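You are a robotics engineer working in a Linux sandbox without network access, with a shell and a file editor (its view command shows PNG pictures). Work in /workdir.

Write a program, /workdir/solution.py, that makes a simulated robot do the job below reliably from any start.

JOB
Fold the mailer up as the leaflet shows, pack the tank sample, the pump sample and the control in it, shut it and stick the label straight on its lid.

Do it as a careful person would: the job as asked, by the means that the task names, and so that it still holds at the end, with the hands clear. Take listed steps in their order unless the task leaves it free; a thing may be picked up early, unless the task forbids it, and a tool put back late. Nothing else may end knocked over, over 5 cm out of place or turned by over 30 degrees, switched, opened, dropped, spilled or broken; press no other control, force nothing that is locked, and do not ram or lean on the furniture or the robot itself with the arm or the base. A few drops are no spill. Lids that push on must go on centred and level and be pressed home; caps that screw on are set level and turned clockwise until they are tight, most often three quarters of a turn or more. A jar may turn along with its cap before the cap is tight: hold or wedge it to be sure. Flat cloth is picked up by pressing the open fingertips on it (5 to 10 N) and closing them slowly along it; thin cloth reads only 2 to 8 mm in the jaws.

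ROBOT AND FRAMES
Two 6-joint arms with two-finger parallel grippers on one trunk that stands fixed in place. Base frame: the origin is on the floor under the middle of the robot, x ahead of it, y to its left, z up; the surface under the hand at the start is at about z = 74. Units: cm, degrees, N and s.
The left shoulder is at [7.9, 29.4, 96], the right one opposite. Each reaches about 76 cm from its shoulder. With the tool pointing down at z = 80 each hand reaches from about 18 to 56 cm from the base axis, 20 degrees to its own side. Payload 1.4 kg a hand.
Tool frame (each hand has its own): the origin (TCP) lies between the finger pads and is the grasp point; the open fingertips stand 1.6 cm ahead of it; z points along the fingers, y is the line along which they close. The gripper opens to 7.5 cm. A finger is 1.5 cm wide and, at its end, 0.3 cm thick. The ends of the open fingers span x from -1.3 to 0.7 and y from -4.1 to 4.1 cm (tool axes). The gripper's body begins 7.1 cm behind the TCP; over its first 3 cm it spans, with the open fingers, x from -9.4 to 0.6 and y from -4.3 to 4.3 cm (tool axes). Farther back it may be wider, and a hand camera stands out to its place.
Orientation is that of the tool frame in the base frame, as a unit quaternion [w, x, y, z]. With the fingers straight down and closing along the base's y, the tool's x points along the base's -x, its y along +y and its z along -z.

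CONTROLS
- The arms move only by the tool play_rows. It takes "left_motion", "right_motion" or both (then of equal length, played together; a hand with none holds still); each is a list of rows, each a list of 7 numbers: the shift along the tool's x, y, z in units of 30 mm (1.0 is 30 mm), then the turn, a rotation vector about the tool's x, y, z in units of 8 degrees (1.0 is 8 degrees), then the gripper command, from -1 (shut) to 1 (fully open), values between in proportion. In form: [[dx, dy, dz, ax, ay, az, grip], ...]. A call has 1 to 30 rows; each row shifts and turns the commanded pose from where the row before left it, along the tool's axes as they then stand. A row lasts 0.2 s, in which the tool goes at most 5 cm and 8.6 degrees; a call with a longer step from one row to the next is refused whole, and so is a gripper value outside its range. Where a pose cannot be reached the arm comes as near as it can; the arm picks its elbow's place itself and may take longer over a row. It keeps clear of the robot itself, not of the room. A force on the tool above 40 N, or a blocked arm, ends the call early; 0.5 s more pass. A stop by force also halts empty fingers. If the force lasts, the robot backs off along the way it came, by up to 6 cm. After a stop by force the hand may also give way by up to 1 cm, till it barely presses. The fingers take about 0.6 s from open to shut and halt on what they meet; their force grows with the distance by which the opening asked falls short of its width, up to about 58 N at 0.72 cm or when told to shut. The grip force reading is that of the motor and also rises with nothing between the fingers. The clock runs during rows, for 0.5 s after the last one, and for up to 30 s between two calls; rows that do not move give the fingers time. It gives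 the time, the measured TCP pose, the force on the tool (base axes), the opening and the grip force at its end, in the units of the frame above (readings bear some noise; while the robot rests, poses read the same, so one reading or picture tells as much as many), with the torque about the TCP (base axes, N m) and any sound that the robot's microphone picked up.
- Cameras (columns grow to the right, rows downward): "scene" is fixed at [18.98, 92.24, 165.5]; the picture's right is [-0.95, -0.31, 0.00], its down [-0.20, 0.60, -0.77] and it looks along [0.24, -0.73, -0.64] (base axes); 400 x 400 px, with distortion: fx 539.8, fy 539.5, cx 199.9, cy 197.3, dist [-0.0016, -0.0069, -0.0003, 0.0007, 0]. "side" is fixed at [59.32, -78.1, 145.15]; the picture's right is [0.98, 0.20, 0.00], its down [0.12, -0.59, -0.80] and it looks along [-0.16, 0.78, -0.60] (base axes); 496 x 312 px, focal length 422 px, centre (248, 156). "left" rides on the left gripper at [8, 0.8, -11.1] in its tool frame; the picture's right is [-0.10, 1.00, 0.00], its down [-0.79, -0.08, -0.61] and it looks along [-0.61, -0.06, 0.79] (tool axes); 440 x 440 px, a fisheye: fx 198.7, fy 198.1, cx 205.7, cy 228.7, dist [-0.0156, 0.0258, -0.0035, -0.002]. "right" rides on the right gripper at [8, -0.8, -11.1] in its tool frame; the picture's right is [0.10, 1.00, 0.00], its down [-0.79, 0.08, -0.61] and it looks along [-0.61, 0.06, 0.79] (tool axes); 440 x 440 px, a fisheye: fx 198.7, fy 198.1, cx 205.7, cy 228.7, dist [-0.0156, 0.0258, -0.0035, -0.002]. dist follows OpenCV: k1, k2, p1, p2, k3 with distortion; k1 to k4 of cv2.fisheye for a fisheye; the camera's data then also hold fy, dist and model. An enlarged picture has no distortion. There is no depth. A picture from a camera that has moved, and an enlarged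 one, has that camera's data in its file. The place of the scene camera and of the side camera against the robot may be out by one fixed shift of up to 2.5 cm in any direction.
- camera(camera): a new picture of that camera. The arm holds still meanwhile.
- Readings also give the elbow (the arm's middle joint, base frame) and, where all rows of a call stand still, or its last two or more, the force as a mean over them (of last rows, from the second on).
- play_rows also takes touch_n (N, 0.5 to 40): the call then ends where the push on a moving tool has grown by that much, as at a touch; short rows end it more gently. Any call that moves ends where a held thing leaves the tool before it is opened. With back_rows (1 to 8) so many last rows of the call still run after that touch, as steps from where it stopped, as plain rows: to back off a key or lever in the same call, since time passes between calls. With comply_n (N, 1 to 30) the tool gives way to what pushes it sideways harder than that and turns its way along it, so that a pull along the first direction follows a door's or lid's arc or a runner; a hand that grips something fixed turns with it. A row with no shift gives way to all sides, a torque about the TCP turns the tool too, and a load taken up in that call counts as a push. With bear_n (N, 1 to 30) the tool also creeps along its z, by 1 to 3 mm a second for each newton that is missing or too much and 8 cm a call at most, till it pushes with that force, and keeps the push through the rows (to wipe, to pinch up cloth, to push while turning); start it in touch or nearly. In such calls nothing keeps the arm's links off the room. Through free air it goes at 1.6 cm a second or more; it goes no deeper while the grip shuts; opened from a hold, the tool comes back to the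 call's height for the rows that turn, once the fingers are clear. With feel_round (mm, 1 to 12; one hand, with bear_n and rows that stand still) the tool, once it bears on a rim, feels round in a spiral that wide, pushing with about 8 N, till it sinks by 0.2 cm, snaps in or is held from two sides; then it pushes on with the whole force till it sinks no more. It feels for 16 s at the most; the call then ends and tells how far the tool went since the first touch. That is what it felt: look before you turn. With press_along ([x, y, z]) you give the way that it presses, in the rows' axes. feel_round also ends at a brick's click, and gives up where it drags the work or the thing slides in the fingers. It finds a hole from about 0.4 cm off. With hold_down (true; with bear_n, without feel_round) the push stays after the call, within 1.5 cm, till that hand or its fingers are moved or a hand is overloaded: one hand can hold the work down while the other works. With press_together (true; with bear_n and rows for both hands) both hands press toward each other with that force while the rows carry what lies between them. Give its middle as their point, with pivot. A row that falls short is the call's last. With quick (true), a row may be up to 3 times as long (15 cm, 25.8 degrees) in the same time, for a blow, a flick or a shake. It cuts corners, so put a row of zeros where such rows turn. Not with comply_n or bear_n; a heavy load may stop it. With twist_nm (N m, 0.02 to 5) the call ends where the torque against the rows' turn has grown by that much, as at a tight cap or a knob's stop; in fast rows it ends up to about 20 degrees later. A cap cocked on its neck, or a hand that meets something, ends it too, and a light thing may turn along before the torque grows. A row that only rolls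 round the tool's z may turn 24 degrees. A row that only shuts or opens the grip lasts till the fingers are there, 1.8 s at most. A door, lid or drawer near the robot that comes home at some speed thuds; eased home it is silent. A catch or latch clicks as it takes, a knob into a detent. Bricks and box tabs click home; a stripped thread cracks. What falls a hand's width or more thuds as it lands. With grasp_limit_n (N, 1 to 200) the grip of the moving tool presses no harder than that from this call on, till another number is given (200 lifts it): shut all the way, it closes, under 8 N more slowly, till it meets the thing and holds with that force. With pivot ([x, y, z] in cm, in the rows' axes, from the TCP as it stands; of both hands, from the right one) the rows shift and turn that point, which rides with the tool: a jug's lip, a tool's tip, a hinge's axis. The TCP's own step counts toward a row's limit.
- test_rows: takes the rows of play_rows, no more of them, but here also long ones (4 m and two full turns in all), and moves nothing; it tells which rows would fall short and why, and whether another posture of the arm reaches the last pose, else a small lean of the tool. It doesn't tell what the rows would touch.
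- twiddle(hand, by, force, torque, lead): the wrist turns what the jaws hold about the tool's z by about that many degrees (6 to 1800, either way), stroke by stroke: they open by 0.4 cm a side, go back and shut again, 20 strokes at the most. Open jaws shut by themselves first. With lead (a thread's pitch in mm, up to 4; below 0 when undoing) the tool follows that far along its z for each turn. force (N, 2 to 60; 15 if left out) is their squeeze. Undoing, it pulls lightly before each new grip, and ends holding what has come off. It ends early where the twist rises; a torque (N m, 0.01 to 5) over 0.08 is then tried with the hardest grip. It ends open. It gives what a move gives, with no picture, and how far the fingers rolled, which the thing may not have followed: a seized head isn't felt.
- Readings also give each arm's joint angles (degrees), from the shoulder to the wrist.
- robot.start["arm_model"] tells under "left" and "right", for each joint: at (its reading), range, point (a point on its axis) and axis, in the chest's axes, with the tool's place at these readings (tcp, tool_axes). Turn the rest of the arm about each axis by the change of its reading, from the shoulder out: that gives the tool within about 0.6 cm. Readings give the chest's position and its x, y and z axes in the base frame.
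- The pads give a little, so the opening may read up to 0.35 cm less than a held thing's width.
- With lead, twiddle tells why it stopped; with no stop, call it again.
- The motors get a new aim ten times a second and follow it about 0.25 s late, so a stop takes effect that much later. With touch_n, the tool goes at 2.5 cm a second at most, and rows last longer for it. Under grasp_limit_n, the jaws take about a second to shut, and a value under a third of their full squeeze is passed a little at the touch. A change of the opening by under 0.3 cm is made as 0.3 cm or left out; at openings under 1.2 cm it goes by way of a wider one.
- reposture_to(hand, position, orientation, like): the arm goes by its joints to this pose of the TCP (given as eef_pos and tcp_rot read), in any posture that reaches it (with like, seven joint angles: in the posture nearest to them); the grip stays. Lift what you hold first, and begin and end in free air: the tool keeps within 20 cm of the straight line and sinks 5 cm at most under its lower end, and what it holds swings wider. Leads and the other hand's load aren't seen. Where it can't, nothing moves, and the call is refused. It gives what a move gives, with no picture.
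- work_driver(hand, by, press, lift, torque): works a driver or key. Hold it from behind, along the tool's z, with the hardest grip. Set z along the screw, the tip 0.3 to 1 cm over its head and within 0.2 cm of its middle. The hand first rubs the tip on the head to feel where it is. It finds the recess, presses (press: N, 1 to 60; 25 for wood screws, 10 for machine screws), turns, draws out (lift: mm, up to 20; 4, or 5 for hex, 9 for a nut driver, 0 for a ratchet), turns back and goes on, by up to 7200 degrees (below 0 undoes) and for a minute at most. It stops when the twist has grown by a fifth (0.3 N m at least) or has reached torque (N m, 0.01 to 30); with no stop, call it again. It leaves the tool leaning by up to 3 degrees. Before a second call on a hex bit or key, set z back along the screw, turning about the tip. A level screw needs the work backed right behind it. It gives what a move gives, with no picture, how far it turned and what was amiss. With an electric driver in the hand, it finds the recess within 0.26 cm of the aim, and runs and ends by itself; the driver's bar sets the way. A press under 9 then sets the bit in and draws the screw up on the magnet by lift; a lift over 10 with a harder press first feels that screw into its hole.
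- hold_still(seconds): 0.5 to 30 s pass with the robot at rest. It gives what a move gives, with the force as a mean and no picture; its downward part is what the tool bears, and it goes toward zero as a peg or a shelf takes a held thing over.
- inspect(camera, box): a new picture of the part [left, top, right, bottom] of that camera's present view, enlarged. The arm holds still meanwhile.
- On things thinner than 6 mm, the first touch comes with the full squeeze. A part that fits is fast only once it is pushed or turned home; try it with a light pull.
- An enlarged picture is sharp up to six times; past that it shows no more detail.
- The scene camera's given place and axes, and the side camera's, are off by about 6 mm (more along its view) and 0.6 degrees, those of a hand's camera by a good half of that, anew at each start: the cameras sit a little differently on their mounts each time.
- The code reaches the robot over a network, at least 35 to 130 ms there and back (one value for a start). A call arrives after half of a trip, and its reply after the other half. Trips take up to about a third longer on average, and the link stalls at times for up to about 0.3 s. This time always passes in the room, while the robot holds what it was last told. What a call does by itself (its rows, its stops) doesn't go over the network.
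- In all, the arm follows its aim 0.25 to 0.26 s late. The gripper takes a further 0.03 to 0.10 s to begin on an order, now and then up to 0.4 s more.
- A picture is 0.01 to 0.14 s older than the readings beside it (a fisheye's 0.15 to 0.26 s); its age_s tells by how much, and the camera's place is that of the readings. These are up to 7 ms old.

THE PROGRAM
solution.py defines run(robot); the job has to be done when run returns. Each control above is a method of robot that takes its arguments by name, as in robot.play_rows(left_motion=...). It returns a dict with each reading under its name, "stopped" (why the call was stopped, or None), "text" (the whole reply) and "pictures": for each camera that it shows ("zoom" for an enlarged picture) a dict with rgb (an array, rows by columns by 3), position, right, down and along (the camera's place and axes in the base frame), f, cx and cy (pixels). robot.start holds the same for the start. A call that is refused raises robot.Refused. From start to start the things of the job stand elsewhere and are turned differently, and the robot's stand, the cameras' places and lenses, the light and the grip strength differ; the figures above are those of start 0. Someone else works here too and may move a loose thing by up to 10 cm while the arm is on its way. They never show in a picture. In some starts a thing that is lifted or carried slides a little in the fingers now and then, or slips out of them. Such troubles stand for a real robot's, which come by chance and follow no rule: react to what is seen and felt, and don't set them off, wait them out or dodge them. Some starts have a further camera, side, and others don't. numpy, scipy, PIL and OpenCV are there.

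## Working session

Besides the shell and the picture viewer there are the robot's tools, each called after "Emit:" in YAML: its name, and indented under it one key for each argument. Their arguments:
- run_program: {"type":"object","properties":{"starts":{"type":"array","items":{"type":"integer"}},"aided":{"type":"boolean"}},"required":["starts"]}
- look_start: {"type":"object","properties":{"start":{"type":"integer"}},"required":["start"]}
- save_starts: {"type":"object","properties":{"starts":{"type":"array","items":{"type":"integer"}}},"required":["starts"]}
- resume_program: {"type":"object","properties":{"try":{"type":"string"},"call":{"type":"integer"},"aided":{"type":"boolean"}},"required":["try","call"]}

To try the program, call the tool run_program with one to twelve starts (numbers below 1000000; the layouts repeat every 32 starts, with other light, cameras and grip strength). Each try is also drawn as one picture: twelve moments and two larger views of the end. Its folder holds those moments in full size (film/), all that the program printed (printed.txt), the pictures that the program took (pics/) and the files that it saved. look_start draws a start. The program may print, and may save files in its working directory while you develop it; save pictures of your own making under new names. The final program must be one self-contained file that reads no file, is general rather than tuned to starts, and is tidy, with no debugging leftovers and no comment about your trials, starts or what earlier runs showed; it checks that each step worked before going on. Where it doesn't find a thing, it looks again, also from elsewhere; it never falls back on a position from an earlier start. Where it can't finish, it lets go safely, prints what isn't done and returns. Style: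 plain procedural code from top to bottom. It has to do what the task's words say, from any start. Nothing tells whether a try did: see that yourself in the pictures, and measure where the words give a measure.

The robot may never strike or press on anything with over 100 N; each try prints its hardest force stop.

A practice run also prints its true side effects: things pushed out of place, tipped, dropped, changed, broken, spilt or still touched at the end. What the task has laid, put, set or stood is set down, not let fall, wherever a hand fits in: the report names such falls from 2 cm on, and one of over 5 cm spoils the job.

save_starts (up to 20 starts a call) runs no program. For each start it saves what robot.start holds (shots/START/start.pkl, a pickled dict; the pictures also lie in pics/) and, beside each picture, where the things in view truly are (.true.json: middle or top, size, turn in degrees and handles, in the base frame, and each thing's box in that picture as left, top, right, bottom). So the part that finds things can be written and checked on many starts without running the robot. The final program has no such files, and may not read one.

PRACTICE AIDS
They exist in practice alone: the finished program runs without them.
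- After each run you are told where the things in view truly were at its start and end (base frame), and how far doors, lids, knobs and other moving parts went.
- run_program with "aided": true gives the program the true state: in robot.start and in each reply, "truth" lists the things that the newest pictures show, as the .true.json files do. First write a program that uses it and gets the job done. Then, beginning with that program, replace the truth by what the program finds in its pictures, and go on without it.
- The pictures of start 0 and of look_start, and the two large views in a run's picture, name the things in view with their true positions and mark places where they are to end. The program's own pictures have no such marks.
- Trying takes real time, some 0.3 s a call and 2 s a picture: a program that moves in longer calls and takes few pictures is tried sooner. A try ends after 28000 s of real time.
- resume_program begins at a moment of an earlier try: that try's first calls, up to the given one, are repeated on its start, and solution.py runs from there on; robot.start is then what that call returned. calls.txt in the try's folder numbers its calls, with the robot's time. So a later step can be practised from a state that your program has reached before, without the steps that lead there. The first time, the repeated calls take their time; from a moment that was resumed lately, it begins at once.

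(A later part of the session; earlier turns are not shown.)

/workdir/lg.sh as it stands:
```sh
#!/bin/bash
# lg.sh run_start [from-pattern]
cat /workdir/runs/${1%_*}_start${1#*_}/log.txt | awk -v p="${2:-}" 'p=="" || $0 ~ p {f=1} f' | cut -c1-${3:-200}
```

Emit:
run_program:
  starts: [1,2,12,0,14,29]
  aided: true

```text
start 1: the program ran to its end; ended at 524 s after 335 calls; force stops 0; side effects: none; picture: runs/112_start1/film.png
truly, at the start (base frame, cm): mailer middle [50.8, -9.8, 74.1], turned 74.0 degrees; tank sample middle [50.9, 18.1, 75.7], turned 72.0 degrees; mailer inside top [50.4, -9.7, 74.3], turned 74.0 degrees; pump sample middle [48.7, 26.4, 75.7], turned -85.0 degrees; control middle [58.1, 19.2, 75.7], turned -99.0 degrees; label middle [55.6, -37.4, 81.5], turned -83.0 degrees; mailer left lid wing middle [32.8, -14.9, 74.1], turned to 0.0 degrees (shut 90.0, open 0.0); mailer left back ear middle [40.3, -18.0, 74.1], turned to 0.0 degrees (shut 90.0, open 0.0); red lead middle [43.4, 56.0, 74.2]; mailer lid middle [35.5, -5.4, 74.1], turned to -0.0 degrees (shut 90.0, open 0.0); mailer left outer wall middle [47.6, -21.1, 74.1], turned to -0.0 degrees (shut 90.0, open 0.0); mailer back wall middle [43.1, -7.6, 74.1], turned to -0.0 degrees (shut 90.0, open 0.0); mailer left wall top middle [46.7, -24.2, 74.1], turned to -0.0 degrees (shut 90.0, open 0.0); white lead middle [43.4, 44.0, 74.2]; mailer left inner wall middle [45.8, -27.3, 74.1], turned to -0.0 degrees (shut 90.0, open 0.0); mailer tuck flap middle [28.3, -3.4, 74.1], turned to -0.0 degrees (shut 90.0, open 0.0)
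truly, at the end (base frame, cm): mailer middle [41.2, -3.7, 74.1], turned -80.0 degrees; tank sample middle [41.4, 31.6, 75.7], turned 71.0 degrees; mailer inside top [41.6, -3.6, 74.3], turned -80.0 degrees; pump sample middle [48.7, 26.4, 75.7], turned -85.0 degrees; control middle [59.2, 31.3, 75.7], turned -99.0 degrees; label middle [55.6, -37.4, 81.5], turned -83.0 degrees; white lead middle [43.4, 44.0, 74.2]; red lead middle [43.4, 56.0, 74.2]; mailer left inner wall middle [38.0, 14.1, 74.3], turned to 0.3 degrees (shut 90.0, open 0.0); white plug middle [55.4, 41.8, 74.6], turned -90.0 degrees; white plug middle [55.4, 46.2, 74.6], turned -90.0 degrees; mailer left wall top middle [38.5, 11.0, 74.2], turned to 0.5 degrees (shut 90.0, open 0.0); red plug middle [55.4, 53.8, 74.6], turned -90.0 degrees; mailer left front ear middle [33.8, 5.9, 76.9], turned to -0.9 degrees (shut 90.0, open 0.0); mailer left lid wing middle [47.7, 7.4, 84.5], turned to 0.4 degrees (shut 90.0, open 0.0); mailer left outer wall middle [39.1, 7.9, 74.2], turned to 0.6 degrees (shut 90.0, open 0.0)
truly, parts that move: mailer left lid wing turns from 90 (shut) to 0 (open) degrees: 0 at the start, -2.4 to 2.6 on the way, 0.4 at the end; mailer left back ear turns from 90 (shut) to 0 (open) degrees: 0 at the start, -4.4 to 4.1 on the way, -0.2 at the end; mailer lid turns from 90 (shut) to 0 (open) degrees: -0 at the start, -0.8 to 2 on the way, 0.6 at the end; mailer left outer wall turns from 90 (shut) to 0 (open) degrees: -0 at the start, -0 to 1.1 on the way, 0.6 at the end; mailer back wall turns from 90 (shut) to 0 (open) degrees: -0 at the start, -1.6 to 129.8 on the way, 72.1 at the end; mailer left wall top turns from 90 (shut) to 0 (open) degrees: -0 at the start, -0 to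 0.7 on the way, 0.5 at the end; mailer left inner wall turns from 90 (shut) to 0 (open) degrees: -0 at the start, -0.1 to 0.3 on the way, 0.3 at the end; mailer tuck flap turns from 90 (shut) to 0 (open) degrees: -0 at the start, -0 to 0.3 on the way, 0.2 at the end
fold_right_side TROUBLE 292 the right side wall did not click home
fold_right_side TROUBLE 326 the right side wall did not click home

start 2: the program ran to its end; ended at 424 s after 253 calls; force stops 0; side effects: none; picture: runs/112_start2/film.png
truly, at the start (base frame, cm): mailer middle [37.7, -2.3, 74.1], turned -110.0 degrees; tank sample middle [53.2, 17.0, 75.7], turned -116.0 degrees; mailer inside top [38.1, -2.4, 74.3], turned -110.0 degrees; pump sample middle [63.0, 26.7, 75.7], turned 57.0 degrees; control middle [51.3, 31.8, 75.7], turned 22.0 degrees; label middle [49.5, -28.3, 81.5], turned -109.0 degrees; mailer right front ear middle [26.6, -9.7, 74.1], turned to -0.0 degrees (shut 90.0, open 0.0); mailer front wall middle [30.2, 0.5, 74.1], turned to 0.0 degrees (shut 90.0, open 0.0); mailer right outer wall middle [33.7, -13.3, 74.1], turned to -0.0 degrees (shut 90.0, open 0.0); mailer right wall top middle [32.6, -16.4, 74.1], turned to -0.0 degrees (shut 90.0, open 0.0); mailer right inner wall middle [31.5, -19.3, 74.1], turned to -0.0 degrees (shut 90.0, open 0.0); mailer left front ear middle [33.9, 10.5, 74.1], turned to -0.0 degrees (shut 90.0, open 0.0); mailer right back ear middle [41.5, -15.1, 74.1], turned to 0.0 degrees (shut 90.0, open 0.0); mailer back wall middle [45.3, -5.0, 74.1], turned to -0.0 degrees (shut 90.0, open 0.0); mailer left outer wall middle [41.7, 8.8, 74.1], turned to -0.0 degrees (shut 90.0, open 0.0); mailer left wall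 top middle [42.8, 11.8, 74.1], turned to -0.0 degrees (shut 90.0, open 0.0)
truly, at the end (base frame, cm): mailer middle [40.5, 2.8, 74.1], turned -89.0 degrees; tank sample middle [40.0, 32.3, 75.7], turned -115.0 degrees; mailer inside top [40.9, 2.8, 74.3], turned -89.0 degrees; pump sample middle [63.0, 26.7, 75.7], turned 57.0 degrees; control middle [51.3, 31.8, 75.7], turned 22.0 degrees; label middle [49.5, -28.3, 81.5], turned -109.0 degrees; white lead middle [38.4, 44.0, 74.2]; red lead middle [38.4, 56.0, 74.2]
truly, parts that move: mailer right front ear turns from 90 (shut) to 0 (open) degrees: -0 at the start, -8.4 to 142.5 on the way, 89.4 at the end; mailer front wall turns from 90 (shut) to 0 (open) degrees: 0 at the start, 0 to 140.5 on the way, 82 at the end; mailer right outer wall turns from 90 (shut) to 0 (open) degrees: -0 at the start, -0 to 90.5 on the way, 89.7 at the end; mailer right wall top turns from 90 (shut) to 0 (open) degrees: -0 at the start, -0 to 80.6 on the way, 72.2 at the end; mailer right inner wall turns from 90 (shut) to 0 (open) degrees: -0 at the start, -0 to 112.2 on the way, 106.8 at the end; mailer left front ear turns from 90 (shut) to 0 (open) degrees: -0 at the start, -8.4 to 0.1 on the way, -0.9 at the end; mailer right back ear turns from 90 (shut) to 0 (open) degrees: 0 at the start, -0.7 to 134.5 on the way, 89.5 at the end; mailer back wall turns from 90 (shut) to 0 (open) degrees: -0 at the start, -2.2 to 129.4 on the way, 86.1 at the end
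fold_right_side TROUBLE 210 the right side wall did not click home
fold_right_side TROUBLE 244 the right side wall did not click home

start 12: the program ran to its end; ended at 708 s after 485 calls; force stops 4, the hardest at 40 N; side effects: none; picture: runs/112_start12/film.png
truly, at the start (base frame, cm): mailer middle [43.2, 3.9, 74.1], turned -119.0 degrees; tank sample middle [53.4, 36.7, 75.7], turned -76.0 degrees; mailer inside top [43.6, 3.7, 74.3], turned -119.0 degrees; pump sample middle [57.9, 16.2, 75.7], turned 32.0 degrees; control middle [48.7, 30.4, 75.7], turned 35.0 degrees; label middle [57.9, -33.4, 81.5], turned -64.0 degrees; mailer right front ear middle [31.1, -1.6, 74.1], turned to -0.0 degrees (shut 90.0, open 0.0); mailer right inner wall middle [34.4, -11.9, 74.1], turned to -0.0 degrees (shut 90.0, open 0.0); mailer right wall top middle [35.9, -9.2, 74.1], turned to -0.0 degrees (shut 90.0, open 0.0); mailer right outer wall middle [37.5, -6.4, 74.1], turned to -0.0 degrees (shut 90.0, open 0.0); white lead middle [38.4, 49.0, 74.2]; mailer front wall middle [36.2, 7.8, 74.1], turned to 0.0 degrees (shut 90.0, open 0.0); mailer right back ear middle [44.9, -9.3, 74.1], turned to 0.0 degrees (shut 90.0, open 0.0); red lead middle [38.4, 61.0, 74.2]; mailer back wall middle [50.3, -0.1, 74.1], turned to -0.0 degrees (shut 90.0, open 0.0); mailer right lid wing middle [52.4, -12.5, 74.1], turned to 0.0 degrees (shut 90.0, open 0.0)
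truly, at the end (base frame, cm): mailer middle [48.6, 2.2, 74.1], turned -99.0 degrees; tank sample middle [47.5, -2.2, 76.0], turned -167.0 degrees; mailer inside top [49.0, 2.1, 74.3], turned -99.0 degrees; pump sample middle [48.7, 1.8, 76.0], turned -50.0 degrees; control middle [51.6, 5.6, 76.0], turned -55.0 degrees; label middle [57.9, -33.4, 81.5], turned -64.0 degrees; mailer left outer wall middle [50.0, 10.9, 77.1], turned to 89.6 degrees (shut 90.0, open 0.0); mailer left back ear middle [52.7, 10.1, 76.9], turned to 89.5 degrees (shut 90.0, open 0.0); mailer left inner wall middle [49.9, 10.2, 77.2], turned to 97.0 degrees (shut 90.0, open 0.0); mailer left wall top middle [49.9, 10.6, 80.0], turned to 82.2 degrees (shut 90.0, open 0.0); mailer left front ear middle [47.1, 11.0, 76.9], turned to 89.4 degrees (shut 90.0, open 0.0); mailer left lid wing middle [51.4, 9.0, 84.2], turned to 103.0 degrees (shut 90.0, open 0.0); mailer back wall middle [53.6, 1.4, 77.1], turned to 91.3 degrees (shut 90.0, open 0.0); mailer front wall middle [43.5, 3.0, 77.0], turned to 89.7 degrees (shut 90.0, open 0.0); mailer lid middle [52.2, 1.6, 84.7], turned to 14.9 degrees (shut 90.0, open 0.0); mailer tuck flap middle [48.3, 2.2, 89.9], turned to 66.2 degrees (shut 90.0, open 0.0)
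truly, parts that move: mailer right front ear turns from 90 (shut) to 0 (open) degrees: -0 at the start, -16.3 to 147.1 on the way, 89.4 at the end; mailer right inner wall turns from 90 (shut) to 0 (open) degrees: -0 at the start, -0 to 104.8 on the way, 98.8 at the end; mailer right wall top turns from 90 (shut) to 0 (open) degrees: -0 at the start, -0.1 to 94.5 on the way, 80.6 at the end; mailer right outer wall turns from 90 (shut) to 0 (open) degrees: -0 at the start, -0 to 90.4 on the way, 89.6 at the end; mailer front wall turns from 90 (shut) to 0 (open) degrees: 0 at the start, 0 to 144 on the way, 89.7 at the end; mailer right back ear turns from 90 (shut) to 0 (open) degrees: 0 at the start, -0.8 to 130.1 on the way, 89.4 at the end; mailer back wall turns from 90 (shut) to 0 (open) degrees: -0 at the start, -1.6 to 129.5 on the way, 91.3 at the end; mailer right lid wing turns from 90 (shut) to 0 (open) degrees: 0 at the start, -1.1 to 160 on the way, 93.6 at the end
shut_lid TROUBLE 459 the left hand was stopped (stopped in row 1 (left hand): the force on the tool passed its limit at 40 N (the readings are from after the stop); the commanded pose is now the measured one)
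shut_lid TROUBLE 475 the right hand missed the lid

start 0: the program ran to its end; ended at 850 s after 578 calls; force stops 0; side effects: none; picture: runs/112_start0/film.png
truly, at the start (base frame, cm): mailer middle [38.9, -0.7, 74.1], turned -102.0 degrees; tank sample middle [42.1, 31.8, 75.7], turned -121.0 degrees; mailer inside top [39.3, -0.8, 74.3], turned -102.0 degrees; pump sample middle [55.2, 18.7, 75.7], turned -37.0 degrees; control middle [60.1, 28.1, 75.7], turned -14.0 degrees; label middle [55.5, -27.8, 81.5], turned -85.0 degrees; mailer left inner wall middle [42.7, 17.0, 74.1], turned to -0.0 degrees (shut 90.0, open 0.0); mailer left wall top middle [42.0, 13.9, 74.1], turned to -0.0 degrees (shut 90.0, open 0.0); mailer left front ear middle [33.4, 11.4, 74.1], turned to -0.0 degrees (shut 90.0, open 0.0); mailer left outer wall middle [41.3, 10.8, 74.1], turned to -0.0 degrees (shut 90.0, open 0.0); mailer left back ear middle [48.9, 8.1, 74.1], turned to 0.0 degrees (shut 90.0, open 0.0); mailer front wall middle [31.0, 1.0, 74.1], turned to 0.0 degrees (shut 90.0, open 0.0); mailer left lid wing middle [56.6, 5.5, 74.1], turned to 0.0 degrees (shut 90.0, open 0.0); mailer back wall middle [46.8, -2.4, 74.1], turned to -0.0 degrees (shut 90.0, open 0.0); mailer lid middle [54.5, -4.1, 74.1], turned to -0.0 degrees (shut 90.0, open 0.0); white lead middle [38.4, 49.0, 74.2]
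truly, at the end (base frame, cm): mailer middle [40.1, -2.5, 74.1], turned -87.0 degrees; tank sample middle [39.9, -6.8, 76.0], turned 178.0 degrees; pump sample middle [40.0, -2.5, 76.0], turned -103.0 degrees; control middle [39.5, 2.0, 76.0], turned -75.0 degrees; label middle [40.4, -4.3, 79.9], turned -88.0 degrees; white lead middle [38.4, 49.0, 74.2]; red lead middle [38.4, 61.0, 74.2]; mailer right wall top middle [40.4, -11.0, 80.0], turned to 81.4 degrees (shut 90.0, open 0.0); mailer right outer wall middle [40.5, -11.3, 77.1], turned to 89.6 degrees (shut 90.0, open 0.0); mailer right inner wall middle [40.4, -10.6, 77.2], turned to 97.8 degrees (shut 90.0, open 0.0); mailer right lid wing middle [40.5, -10.2, 77.6], turned to 89.3 degrees (shut 90.0, open 0.0); label feeder middle [59.8, -27.4, 77.7], turned -85.0 degrees; mailer front wall middle [34.9, -2.7, 77.0], turned to 89.3 degrees (shut 90.0, open 0.0); mailer tuck flap middle [35.2, -2.7, 76.9], turned to 88.0 degrees (shut 90.0, open 0.0); mailer lid middle [40.1, -2.5, 79.7], turned to 91.5 degrees (shut 90.0, open 0.0)
truly, parts that move: mailer left inner wall turns from 90 (shut) to 0 (open) degrees: -0 at the start, -0.1 to 105.6 on the way, 96.5 at the end; mailer left wall top turns from 90 (shut) to 0 (open) degrees: -0 at the start, -0 to 98.7 on the way, 82.8 at the end; mailer left front ear turns from 90 (shut) to 0 (open) degrees: -0 at the start, -21.4 to 149.5 on the way, 89.4 at the end; mailer left outer wall turns from 90 (shut) to 0 (open) degrees: -0 at the start, -0 to 90.4 on the way, 89.6 at the end; mailer left back ear turns from 90 (shut) to 0 (open) degrees: 0 at the start, -2 to 141 on the way, 89.5 at the end; mailer front wall turns from 90 (shut) to 0 (open) degrees: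 0 at the start, 0 to 145.9 on the way, 89.3 at the end; mailer left lid wing turns from 90 (shut) to 0 (open) degrees: 0 at the start, -1 to 172 on the way, 103.2 at the end; mailer back wall turns from 90 (shut) to 0 (open) degrees: -0 at the start, -1.4 to 129.7 on the way, 91.1 at the end
fold_left_ears TROUBLE 300 the left front ear does not stay folded
stick_label == end call 574 t=850 wall=2316

start 14: the program ran to its end; ended at 363 s after 230 calls; force stops 2, the hardest at 40 N; side effects: none; picture: runs/112_start14/film.png
truly, at the start (base frame, cm): mailer middle [51.2, 4.2, 74.1], turned 103.0 degrees; tank sample middle [65.4, 19.6, 75.7], turned -145.0 degrees; mailer inside top [50.8, 4.1, 74.3], turned 103.0 degrees; pump sample middle [49.3, 33.0, 75.7], turned -36.0 degrees; control middle [36.1, 22.5, 75.7], turned -6.0 degrees; label middle [38.0, -27.8, 81.5], turned -77.0 degrees; mailer right lid wing middle [33.4, 10.2, 74.1], turned to 0.0 degrees (shut 90.0, open 0.0); mailer right back ear middle [41.1, 12.9, 74.1], turned to 0.0 degrees (shut 90.0, open 0.0); mailer tuck flap middle [28.3, -1.0, 74.1], turned to 0.0 degrees (shut 90.0, open 0.0); mailer left lid wing middle [37.8, -8.9, 74.1], turned to 0.0 degrees (shut 90.0, open 0.0); mailer lid middle [35.6, 0.6, 74.1], turned to -0.0 degrees (shut 90.0, open 0.0); mailer right inner wall middle [47.1, 21.9, 74.1], turned to -0.0 degrees (shut 90.0, open 0.0); mailer right wall top middle [47.8, 18.8, 74.1], turned to -0.0 degrees (shut 90.0, open 0.0); mailer right outer wall middle [48.5, 15.7, 74.1], turned to -0.0 degrees (shut 90.0, open 0.0); mailer back wall middle [43.3, 2.4, 74.1], turned to -0.0 degrees (shut 90.0, open 0.0); mailer left back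 ear middle [45.9, -8.0, 74.1], turned to 0.0 degrees (shut 90.0, open 0.0)
truly, at the end (base frame, cm): mailer middle [35.4, 4.0, 74.2], turned -99.0 degrees; tank sample middle [61.1, 27.5, 75.7], turned -145.0 degrees; mailer inside top [35.8, 3.9, 74.3], turned -99.0 degrees; pump sample middle [56.8, 31.9, 75.7], turned -56.0 degrees; control middle [62.5, 33.6, 75.7], turned 34.0 degrees; label middle [38.0, -27.8, 81.5], turned -77.0 degrees; white lead middle [38.4, 54.0, 74.2]; mailer left inner wall middle [38.3, 21.9, 74.2], turned to -0.1 degrees (shut 90.0, open 0.0); mailer left wall top middle [37.8, 18.8, 74.2], turned to 0.3 degrees (shut 90.0, open 0.0); mailer left front ear middle [29.3, 15.9, 74.5], turned to 0.3 degrees (shut 90.0, open 0.0); white plug middle [50.4, 51.8, 74.6], turned -90.0 degrees; mailer left outer wall middle [37.3, 15.6, 74.2], turned to 0.3 degrees (shut 90.0, open 0.0); white plug middle [50.4, 56.2, 74.6], turned -90.0 degrees; red lead middle [38.4, 66.0, 74.2]; mailer left back ear middle [44.9, 13.3, 74.2], turned to 0.4 degrees (shut 90.0, open 0.0); red plug middle [50.4, 63.8, 74.6], turned -90.0 degrees
truly, parts that move: mailer right lid wing turns from 90 (shut) to 0 (open) degrees: 0 at the start, 0 to 0.2 on the way, 0.2 at the end; mailer right back ear turns from 90 (shut) to 0 (open) degrees: 0 at the start, 0 to 0.4 on the way, 0.4 at the end; mailer tuck flap turns from 90 (shut) to 0 (open) degrees: 0 at the start, 0 to 0.3 on the way, 0.3 at the end; mailer left lid wing turns from 90 (shut) to 0 (open) degrees: 0 at the start, 0 to 0.3 on the way, 0.3 at the end; mailer lid turns from 90 (shut) to 0 (open) degrees: -0 at the start, -0 to -0 on the way, -0 at the end; mailer right inner wall turns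 from 90 (shut) to 0 (open) degrees: -0 at the start, -0 to 0.1 on the way, 0 at the end; mailer right wall top turns from 90 (shut) to 0 (open) degrees: -0 at the start, -0 to 0.7 on the way, 0.4 at the end; mailer right outer wall turns from 90 (shut) to 0 (open) degrees: -0 at the start, -0 to 0.5 on the way, 0.3 at the end
lift_front_wall TROUBLE 101 the left and the right hand was stopped (stopped in row 8 (right hand): the force on the tool passed its limit at 40 N (the readings are from after the stop); the commanded pose is now the measured one)
lift_front_wall TROUBLE 220 the right hand was stopped (stopped in row 7 (right hand): the force on the tool passed its limit at 40 N (the readings are from after the stop); the commanded pose is now the measured one)

start 29: the program ran to its end; ended at 535 s after 361 calls; force stops 0; side effects: none; picture: runs/112_start29/film.png
truly, at the start (base frame, cm): mailer middle [39.6, -6.9, 74.1], turned -90.0 degrees; tank sample middle [58.1, 24.5, 75.7], turned -67.0 degrees; mailer inside top [40.0, -6.9, 74.3], turned -90.0 degrees; pump sample middle [47.1, 17.0, 75.7], turned -46.0 degrees; control middle [58.3, 9.7, 75.7], turned 124.0 degrees; label middle [48.1, -35.8, 81.5], turned -74.0 degrees; mailer right outer wall middle [39.6, -18.6, 74.1], turned to -0.0 degrees (shut 90.0, open 0.0); mailer right front ear middle [31.7, -17.6, 74.1], turned to -0.0 degrees (shut 90.0, open 0.0); mailer right wall top middle [39.6, -21.9, 74.1], turned to -0.0 degrees (shut 90.0, open 0.0); red lead middle [38.4, 56.0, 74.2]; mailer right inner wall middle [39.6, -25.0, 74.1], turned to -0.0 degrees (shut 90.0, open 0.0); white lead middle [38.4, 44.0, 74.2]; mailer front wall middle [31.6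, -6.9, 74.1], turned to 0.0 degrees (shut 90.0, open 0.0); mailer right back ear middle [47.5, -17.6, 74.1], turned to 0.0 degrees (shut 90.0, open 0.0); mailer back wall middle [47.7, -6.9, 74.1], turned to -0.0 degrees (shut 90.0, open 0.0); red plug middle [50.4, 53.8, 74.6], turned -90.0 degrees
truly, at the end (base frame, cm): mailer middle [45.2, -20.6, 74.1], turned -18.0 degrees; tank sample middle [38.8, -5.0, 75.7], turned -121.0 degrees; mailer inside top [45.3, -20.3, 74.3], turned -18.0 degrees; pump sample middle [46.8, 33.8, 75.7], turned -65.0 degrees; control middle [50.7, 29.8, 75.7], turned 106.0 degrees; label middle [48.1, -35.8, 81.5], turned -74.0 degrees; white lead middle [38.4, 44.0, 74.2]; red lead middle [38.4, 56.0, 74.2]; white plug middle [50.4, 41.8, 74.6], turned -90.0 degrees; white plug middle [50.4, 46.2, 74.6], turned -90.0 degrees; red plug middle [50.4, 53.8, 74.6], turned -90.0 degrees; red plug middle [50.4, 58.2, 74.6], turned -90.0 degrees
truly, parts that move: mailer right outer wall turns from 90 (shut) to 0 (open) degrees: -0 at the start, -0 to 90.4 on the way, 89.6 at the end; mailer right front ear turns from 90 (shut) to 0 (open) degrees: -0 at the start, -8.5 to 145.4 on the way, 89.4 at the end; mailer right wall top turns from 90 (shut) to 0 (open) degrees: -0 at the start, -0 to 88.2 on the way, 78.6 at the end; mailer right inner wall turns from 90 (shut) to 0 (open) degrees: -0 at the start, -0 to 106.4 on the way, 100.6 at the end; mailer front wall turns from 90 (shut) to 0 (open) degrees: 0 at the start, 0 to 140.6 on the way, 89.4 at the end; mailer right back ear turns from 90 (shut) to 0 (open) degrees: 0 at the start, -0.7 to 136.1 on the way, 89.4 at the end; mailer back wall turns from 90 (shut) to 0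 (open) degrees: -0 at the start, -1.7 to 129.2 on the way, 91.2 at the end; mailer left inner wall turns from 90 (shut) to 0 (open) degrees: -0 at the start, -0 to 100.6 on the way, 99.2 at the end
pack_jars TROUBLE 331 the tank sample is not in view
pack_jars TROUBLE 349 the tank sample is not in view
```

```bash
cd /workdir; ./lg.sh 112_0 '== 5' 140 | grep -v 'sample \[\|control \['; echo ---; ./lg.sh 112_14 '== 2' 130 | grep -v 'sample \[\|control \['
```

```text
== 5 fold_right_ears call 189 t=258 wall=591
   #207 [41 4.5 -83] err [0 0 -0.2]   ~fr=87(87) ~RbkE=75(143) Rtop=1
   #221 [41 4.4 -83] err [0 0.2 -0.2]   ~fr=86(87) RfrE=84(79)
== 6 fold_right_side call 221 t=319 wall=818
   ! 232 heard: click
== 7 fold_left_ears call 236 t=348 wall=914
   #239 [41.6 5.1 -82] err [0 0 -0.6]   bk=88(87) RfrE=89 ~RbkE=89 Router=90 Rtop=80 Rinner=100
   #256 [40 -2 -89] err [0.1 0 -0.1]  tilt 2
   #273 [40.3 -1.9 -89] err [0.2 0.1 -0.2]   fr=88(89) LbkE=82(139)
   #282 [40.6 -2 -90] err [0 0 0.4]   fr=89(89) LfrE=84(36)
   #291 [40.6 -2 -90] err [0.1 -0.1 0.3]   fr=89(90) LfrE=88(41)
   #300 [40.7 -2 -90] err [0 -0.1 0.1]   fr=90(90) LfrE=89(-10)
TROUBLE 300 the left front ear does not stay folded
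   #312 [40.7 -2 -90] err [0.1 0 0.4]   ~bk=88(86)
   #325 [40.8 -2 -89] err [0 -0.1 -0.5]   fr=90(91) LfrE=89(40)
   #334 [40.8 -2.1 -89] err [0 -0.1 -0.1]   fr=90(91) LfrE=89(43)
   #343 [40.9 -2.1 -89] err [0 -0.1 -0.2]   fr=90(91) LfrE=89(50)
== 8 fold_left_side call 343 t=520 wall=1462
   ! 354 stopped in row 6 (left hand): the held thing left the tool; the commanded pose is now the measured one
   ! 359 heard: click
   ! 360 left hand out of reach, approached as far as the arm can: row 4 (row 4: the arm would meet the other arm; short by 1.3 cm and 2.0 d
   ! 362 left hand out of reach, approached as far as the arm can: row 2 (row 2: the arm would meet the other arm; short by 2.0 cm and 0.0 d
== 9 pack_jars call 362 t=553 wall=1542
   #369 [39.7 -0.2 -89] err [0.1 0 -0.4]   ~LbkE=89 ~Louter=90 Ltop=82 ~Linner=97
   #384 [40.4 -0.1 -88] err [0 0 0.6]   bk=89(88)
   squeeze left 1.2
   #403 [40.3 -0.5 -88] err [0.1 0 0.5]   bk=89(88)
   #422 [40 -1.1 -87] err [0 -0.1 0.3]   bk=89(89)
== 10 fold_right_wing call 430 t=641 wall=1746
   #434 [40 -1.1 -87] err [0 0 0.4]   bk=89(91) lid=-1(-3)
== 11 shut_lid call 454 t=679 wall=1860
   #458 [40.3 -1.5 -86] err [0 0.1 0.2]   ~bk=90(90) ~lid=-2(-1) Rwing=90
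   #485 [40 -2 -87] err [0 0.1 0.1]   tuck=29(37) Lwing=172
   #489 [40 -2.1 -87] err [-0.1 0.1 0.5]   lid=28(30) tuck=29(26)
   #503 [40.1 -2.2 -87] err [0 0 0.3]   lid=30(30) tuck=113 Lwing=103
   #527 [40.1 -2.4 -87] err [0.1 0 -0.6]   lid=92(90) tuck=88
== 12 stick_label call 527 t=771 wall=2141
   #532 label [55.1 -27.72 -85.32] err [-0.2 0.06 -0.12]
   #539 [40.1 -2.4 -87] err [0.1 -0.1 -0.6]   lid=92(89)
   ! 550 right hand out of reach, approached as far as the arm can: row 7 (row 7: the arm would meet the robot's body; short by 0.4 cm and 0
== end call 574 t=850 wall=2316
---
== 2 lift_front_wall call 41 t=64 wall=127
   #44 [51.2 4.2 103] err [-0.1 0 0]   ~fr=0(-2)
   #81 [51.2 4.2 103] err [0 0 0]  
   #89 [46.7 3.7 52] err [0.1 0 -0.2]   fr=0(-0)
   #96 [46.7 3.7 52] err [0 0 -0.1]  
   ! 99 stopped in row 8 (right hand): the force on the tool passed its limit at 40 N (the readings are from after the stop); the 
TROUBLE 101 the left and the right hand was stopped (stopped in row 8 (right hand): the force on the tool passed its limit at 40 N
   #113 [46.2 3.6 15] err [0 0 -0.2]   ~fr=0(-1)
   #119 [46.2 3.6 15] err [0 0 -0.3]  
   #127 [42.4 0.7 -20] err [0.1 0.1 0]   fr=0(-1)
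   #134 [42.4 0.7 -20] err [0.1 0 -0.1]  
   #142 [38.4 3.5 -53] err [0 0.1 0.1]   fr=0(-1)
   #149 [38.4 3.5 -53] err [0 -0.1 0.4]  
   #157 [35.9 3.9 -79] err [0.1 0 0.1]   fr=0(-1)
   #164 [35.9 3.9 -79] err [0.1 -0.1 0.3]  
   #172 [35.6 3.9 -94] err [0.1 0 -0.2]   ~fr=0(-1)
   #179 [35.6 3.9 -94] err [0.1 0 -0.1]  
   #187 [35.5 4 -98] err [0.1 0 -0.1]   ~fr=0(-1)
   #194 [35.5 4 -98] err [0.1 0 -0.1]  
   #202 [35.3 4 -99] err [0.1 0 -0.2]   ~fr=0(-1)
   #213 [35.4 4 -99] err [0 0 -0.2]   fr=5(2)
   ! 218 stopped in row 7 (right hand): the force on the tool passed its limit at 40 N (the readings are from after the stop); the
TROUBLE 220 the right hand was stopped (stopped in row 7 (right hand): the force on the tool passed its limit at 40 N (the reading
   ! 223 left hand out of reach, approached as far as the arm can: row 2 (row 2: joint 4 at its end (1 is at the shoulder); short 
   #230 [35.4 4 -99] err [0 0 -0.2]  
    fail
```

View /workdir/runs/112_start0/film.png

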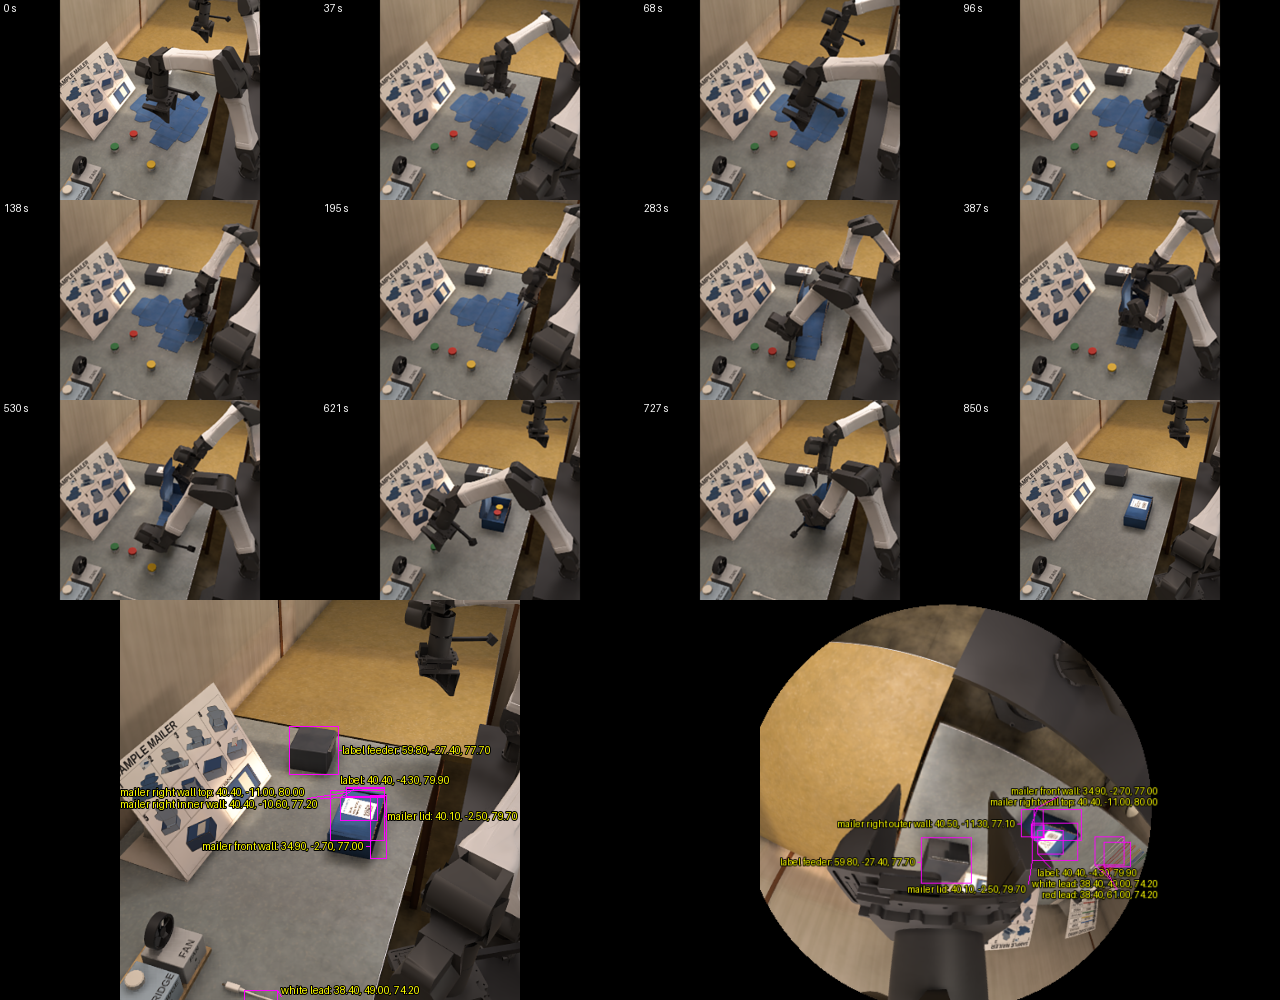

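```bash
cd /workdir; ls; wc -l src/*.py; cat solution.py; cat dev.py
```

```text
__pycache__
calan.py
calan2.py
calan3.py
d1.txt
d2.txt
dev.py
dry.py
e1.py
e2.py
e3.py
e4.py
ed.py
ex.py
fing.py
fitcoll.py
kin.py
lg.sh
lib.py
mont.py
old_dev.py
old_dev2.py
old_fold_v1.py
old_lid_P2.py
pics
pics.sh
planB.py
planC.py
planD.py
pp.sh
runs
shots
showv.py
sites.pkl
solution.py
src
src_v1
src_v2
src_v3
st
st_a.pkl
start0
t.py
t_col.py
t_find.py
t_fit.py
t_lag.py
t_park.py
t_path.py
t_q.py
t_s.py
t_site.py
t_site2.py
t_site3.py
t_things.py
t_top.py
t_truth.py
t_turn.py
t_txt.py
t_x.py
v
views
vis.py
   359 src/a_core.py
   278 src/b_cam.py
   128 src/c_survey.py
    71 src/d_mailer.py
   110 src/d_room.py
   152 src/d_sight.py
   121 src/d_things.py
   357 src/e_fold.py
   159 src/f_lid.py
   147 src/g_jars.py
   112 src/h_label.py
   142 src/i_plan.py
   176 src/z_run.py
  2312 total
import sys; sys.path.insert(0,'/workdir')
from dev import *
def run(robot):
    DEV['quiet']=True
    steps(robot,tries=2)
# development helpers: loads the src files into this namespace
import glob,pickle,time,json,os,traceback
for _f in sorted(glob.glob('/workdir/src/*.py')): exec(compile(open(_f).read(),_f,'exec'))
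np.set_printoptions(precision=2,suppress=True,linewidth=180,formatter={'float':lambda x:'%g'%round(x+0.0,2)})
TRUTH={};N=[0];RUN=os.path.basename(os.getcwd()).replace('start','');DEV={'step':0,'keep':True}
HEAVY=('cameras','bare','rooms','sights','arm','prying')
def _dump(name,heavy):
    os.makedirs('/workdir/st/'+RUN,exist_ok=True)
    pickle.dump(({k:v for k,v in K.items() if k!='robot' and (heavy or k not in HEAVY)},TRUTH,N[0],DEV['step']),open('/workdir/st/%s/%s.pkl'%(RUN,name),'wb'))
import builtins
def print(*a,**k):
    if DEV.get('quiet'):
        with open('log.txt','a') as f: builtins.print(*a,**k,file=f)
        if str(a[0]).startswith(('TROUBLE','== end')): builtins.print(STEPS[min(DEV['step'],len(STEPS)-1)].__name__,*a,**k)
    else: builtins.print(*a,**k)
_call=call
def call(name,**a):
    if RUN[:3].isdigit(): _dump('c%03d'%N[0],False)
    r=_call(name,**a);N[0]+=1
    for t in r.get('truth',[]) or []: TRUTH[t['name']]=dict(t,n=N[0])
    if 'text' in r and name not in('camera','inspect'):
        ex=[l for l in r['text'].split('\n') if not (l.split(':')[0] in ('t','chest position','chest axes') or l.startswith(('left_','right_')) or 'joints allow' in l or l.startswith('stops so far'))]
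        F={h:np.linalg.norm(r[h+'_wrist_force']) for h in HANDS if h+'_wrist_force' in r}
        if F and max(F.values())>30: ex.append('F %s'%np.round(list(F.values())))
        if ex: print('   !',N[0],' | '.join(ex)[:200])
    return r
def load(robot,run,n):
    """state of an earlier run at call n"""
    heavy=[pickle.load(open(f,'rb')) for f in sorted(glob.glob('/workdir/st/%s/s*.pkl'%run))]
    heavy=[h for h in heavy if h[2]<=n][-1]
    k,t,m,s=heavy if heavy[2]==n else pickle.load(open('/workdir/st/%s/c%03d.pkl'%(run,n),'rb'))
    K.clear();K.update(heavy[0]);K.update(k);K['robot']=robot;TRUTH.update(t);N[0]=m;DEV['step']=s
    if abs(robot.start['t']-K['last']['t'])>2: print('STATE MISMATCH',robot.start['t'],K['last']['t'])
    _dump('s%03d'%N[0],True)
def truth_pose():
    t=TRUTH['mailer'];return vec(*t['centre'][:2],t['yaw'])
TN={'front':'front wall','back':'back wall','lid':'lid','tuck':'tuck flap'}
for _s in ('left','right'):
    TN.update({_s+' front ear':_s+' front ear',_s+' back ear':_s+' back ear',_s+' outer':_s+' outer wall',_s+' top':_s+' wall top',_s+' inner':_s+' inner wall',_s+' wing':_s+' lid wing'})
def short(n): return n.replace('right ','R').replace('left ','L').replace(' ear','E').replace('front','fr').replace('back','bk').replace(' ','')
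def angles(doubts=()):
    if 'mailer' not in TRUTH: print('   #%d'%N[0],K['pose'],*['%s=%.0f'%(short(k),K['folds'][k]) for k in doubts]);return
    t=TRUTH['mailer'];last=max(x['n'] for x in TRUTH.values());d=K['pose']-truth_pose()-K.get('toff',0);d[2]=wrap(d[2])
    out=[]
    for k,v in TN.items():
        x=TRUTH.get('mailer '+v)
        if x is None: continue
        mine=K['folds'].get(k,0)
        if k in doubts or abs(x['now']-DEV.setdefault('shown',{}).get(k,0))>2.5:
            DEV.setdefault('shown',{})[k]=x['now']
            out.append('%s%s=%.0f%s'%('' if x['n']>=last-2 else '~',short(k),x['now'],'(%.0f)'%mine if k in doubts else ''))
    q=K.pop('quality',(1,1,0))
    print('   #%d'%N[0],np.round(truth_pose(),1),'err',np.round(d,1),'q%d/%d'%(100*q[0],100*q[1]) if q[1]<0.75 else '','tilt %s'%t['tilt'] if t['tilt']>1.5 else '',*out)
_fb=fell_behind
def fell_behind(h):
    (a,A,_),(b,B,_)=K['command'][h],reading(h);r=_fb(h)
    if r: print('   #%d behind'%N[0],h,b-a,'%.1f'%angle_between(A,B))
    return r
_refit=refit
def refit(*h,**d):
    try: return _refit(*h,**d)
    finally: angles([k.replace('_',' ') for k in d])
def loadpic(f):
    f=f.replace('.png','').replace('.json',''); c=json.load(open(f+'.json'))
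    c['rgb']=cv2.imread(f+'.png')[:,:,::-1].copy(); return c
def tip(h,f=0):
    p,R=where(h);o,M=frame_of(K['pose']);return M.T@(p+R@vec(0,f*width(h)/2,1.6)-o)
def sh(t,h,f=0):
    p,R=where(h);g,G=K['goal'][h];o,M=frame_of(K['pose'])
    print('#%d %s %s tip=%s lag=%s/%.1f F=%s w=%.2f/%.0fN'%(N[0],t,h[0],tip(h,f),M.T@(p-g),angle_between(R,G),np.round(M.T@K['last'][h+'_wrist_force']),width(h),K['last'][h+'_gripper_force']))
def st(t='',size=44,c='scene',at=None):
    look(c,place(0,2,6) if at is None else at,size);angles()
    print('   ',t,*['%s lag=%s/%.1f w=%.2f push=%s'%(h[0],np.round(-lag(h)[:3],1),np.degrees(np.linalg.norm(lag(h)[3:])),width(h),np.round(K['push'][h],1)) for h in HANDS if np.abs(K['push'][h]).max()>0 or np.linalg.norm(lag(h)[:3])>0.4 or width(h)<7])
def tjar(name): return vec(*TRUTH[name]['centre'][:2])+K['toff'][:2] if name in TRUTH and 'toff' in K else None
_find_jar=find_jar
def find_jar(v,name,*a):
    s=_find_jar(v,name,*a);t=tjar(name)
    print('   #%d'%N[0],name,s,'' if t is None or s is None else 'err %s'%(s-t));return s
_find_label=find_label
def find_label(v,*a):
    s=_find_label(v,*a);t=TRUTH.get('label')
    print('   #%d'%N[0],'label',s,'' if t is None or s is None else 'err %s'%(s-vec(*t['centre'][:2],t['yaw'])-K['toff']));return s
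_look=look
def look(c,at=None,size=46.0):
    v=_look(c,at,size)
    if K.get('pose') is not None and DEV['keep'] and RUN[:3].isdigit():
        pickle.dump(dict(view=v,truth=dict(TRUTH),n=N[0],toff=K.get('toff'),pose=K['pose'],folds=dict(K['folds']),jars=dict(K['jars']),label=K['label'],tools={h:(*where(h),width(h)) for h in HANDS}),open('/workdir/views/%s_%03d_%s.pkl'%(RUN,N[0],c),'wb'))
    return v
def steps(robot,upto=99,tries=1,resume=None):
    """run the steps from the start or from a saved state"""
    if resume is None:
        begin(robot)
        for t in robot.start.get('truth',[]) or []: TRUTH[t['name']]=dict(t,n=0)
    elif resume: load(robot,*resume)
    t0=time.time()
    for k in range(DEV['step'],min(upto,len(STEPS))):
        DEV['step']=k;_dump('s%03d'%N[0],True);step=STEPS[k]
        print('== %d %s call %d t=%.0f wall=%.0f'%(k,step.__name__,N[0],K['last']['t'],time.time()-t0))
        for _ in range(tries):
            try: step();break
            except Trouble as e:
                print('TROUBLE',N[0],e)
                if tries>1: back_off()
        else:
            st('fail',30);return False
        if k==0 and 'mailer' in TRUTH:
            K['toff']=K['pose']-truth_pose();K['toff'][2]=wrap(K['toff'][2]);print('   toff',K['toff'],'misfits',np.round([s['misfit'] for s in K['sights']],1),list(K['cameras']))
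        if k==1: print('  ',*['%s%s'%(a[0],b) for a,b in K['sites'].items()])
    DEV['step']=min(upto,len(STEPS));_dump('s%03d'%N[0],True)
    if upto>=len(STEPS): park(*HANDS)
    print('== end call %d t=%.0f wall=%.0f'%(N[0],K['last']['t'],time.time()-t0));return True
```

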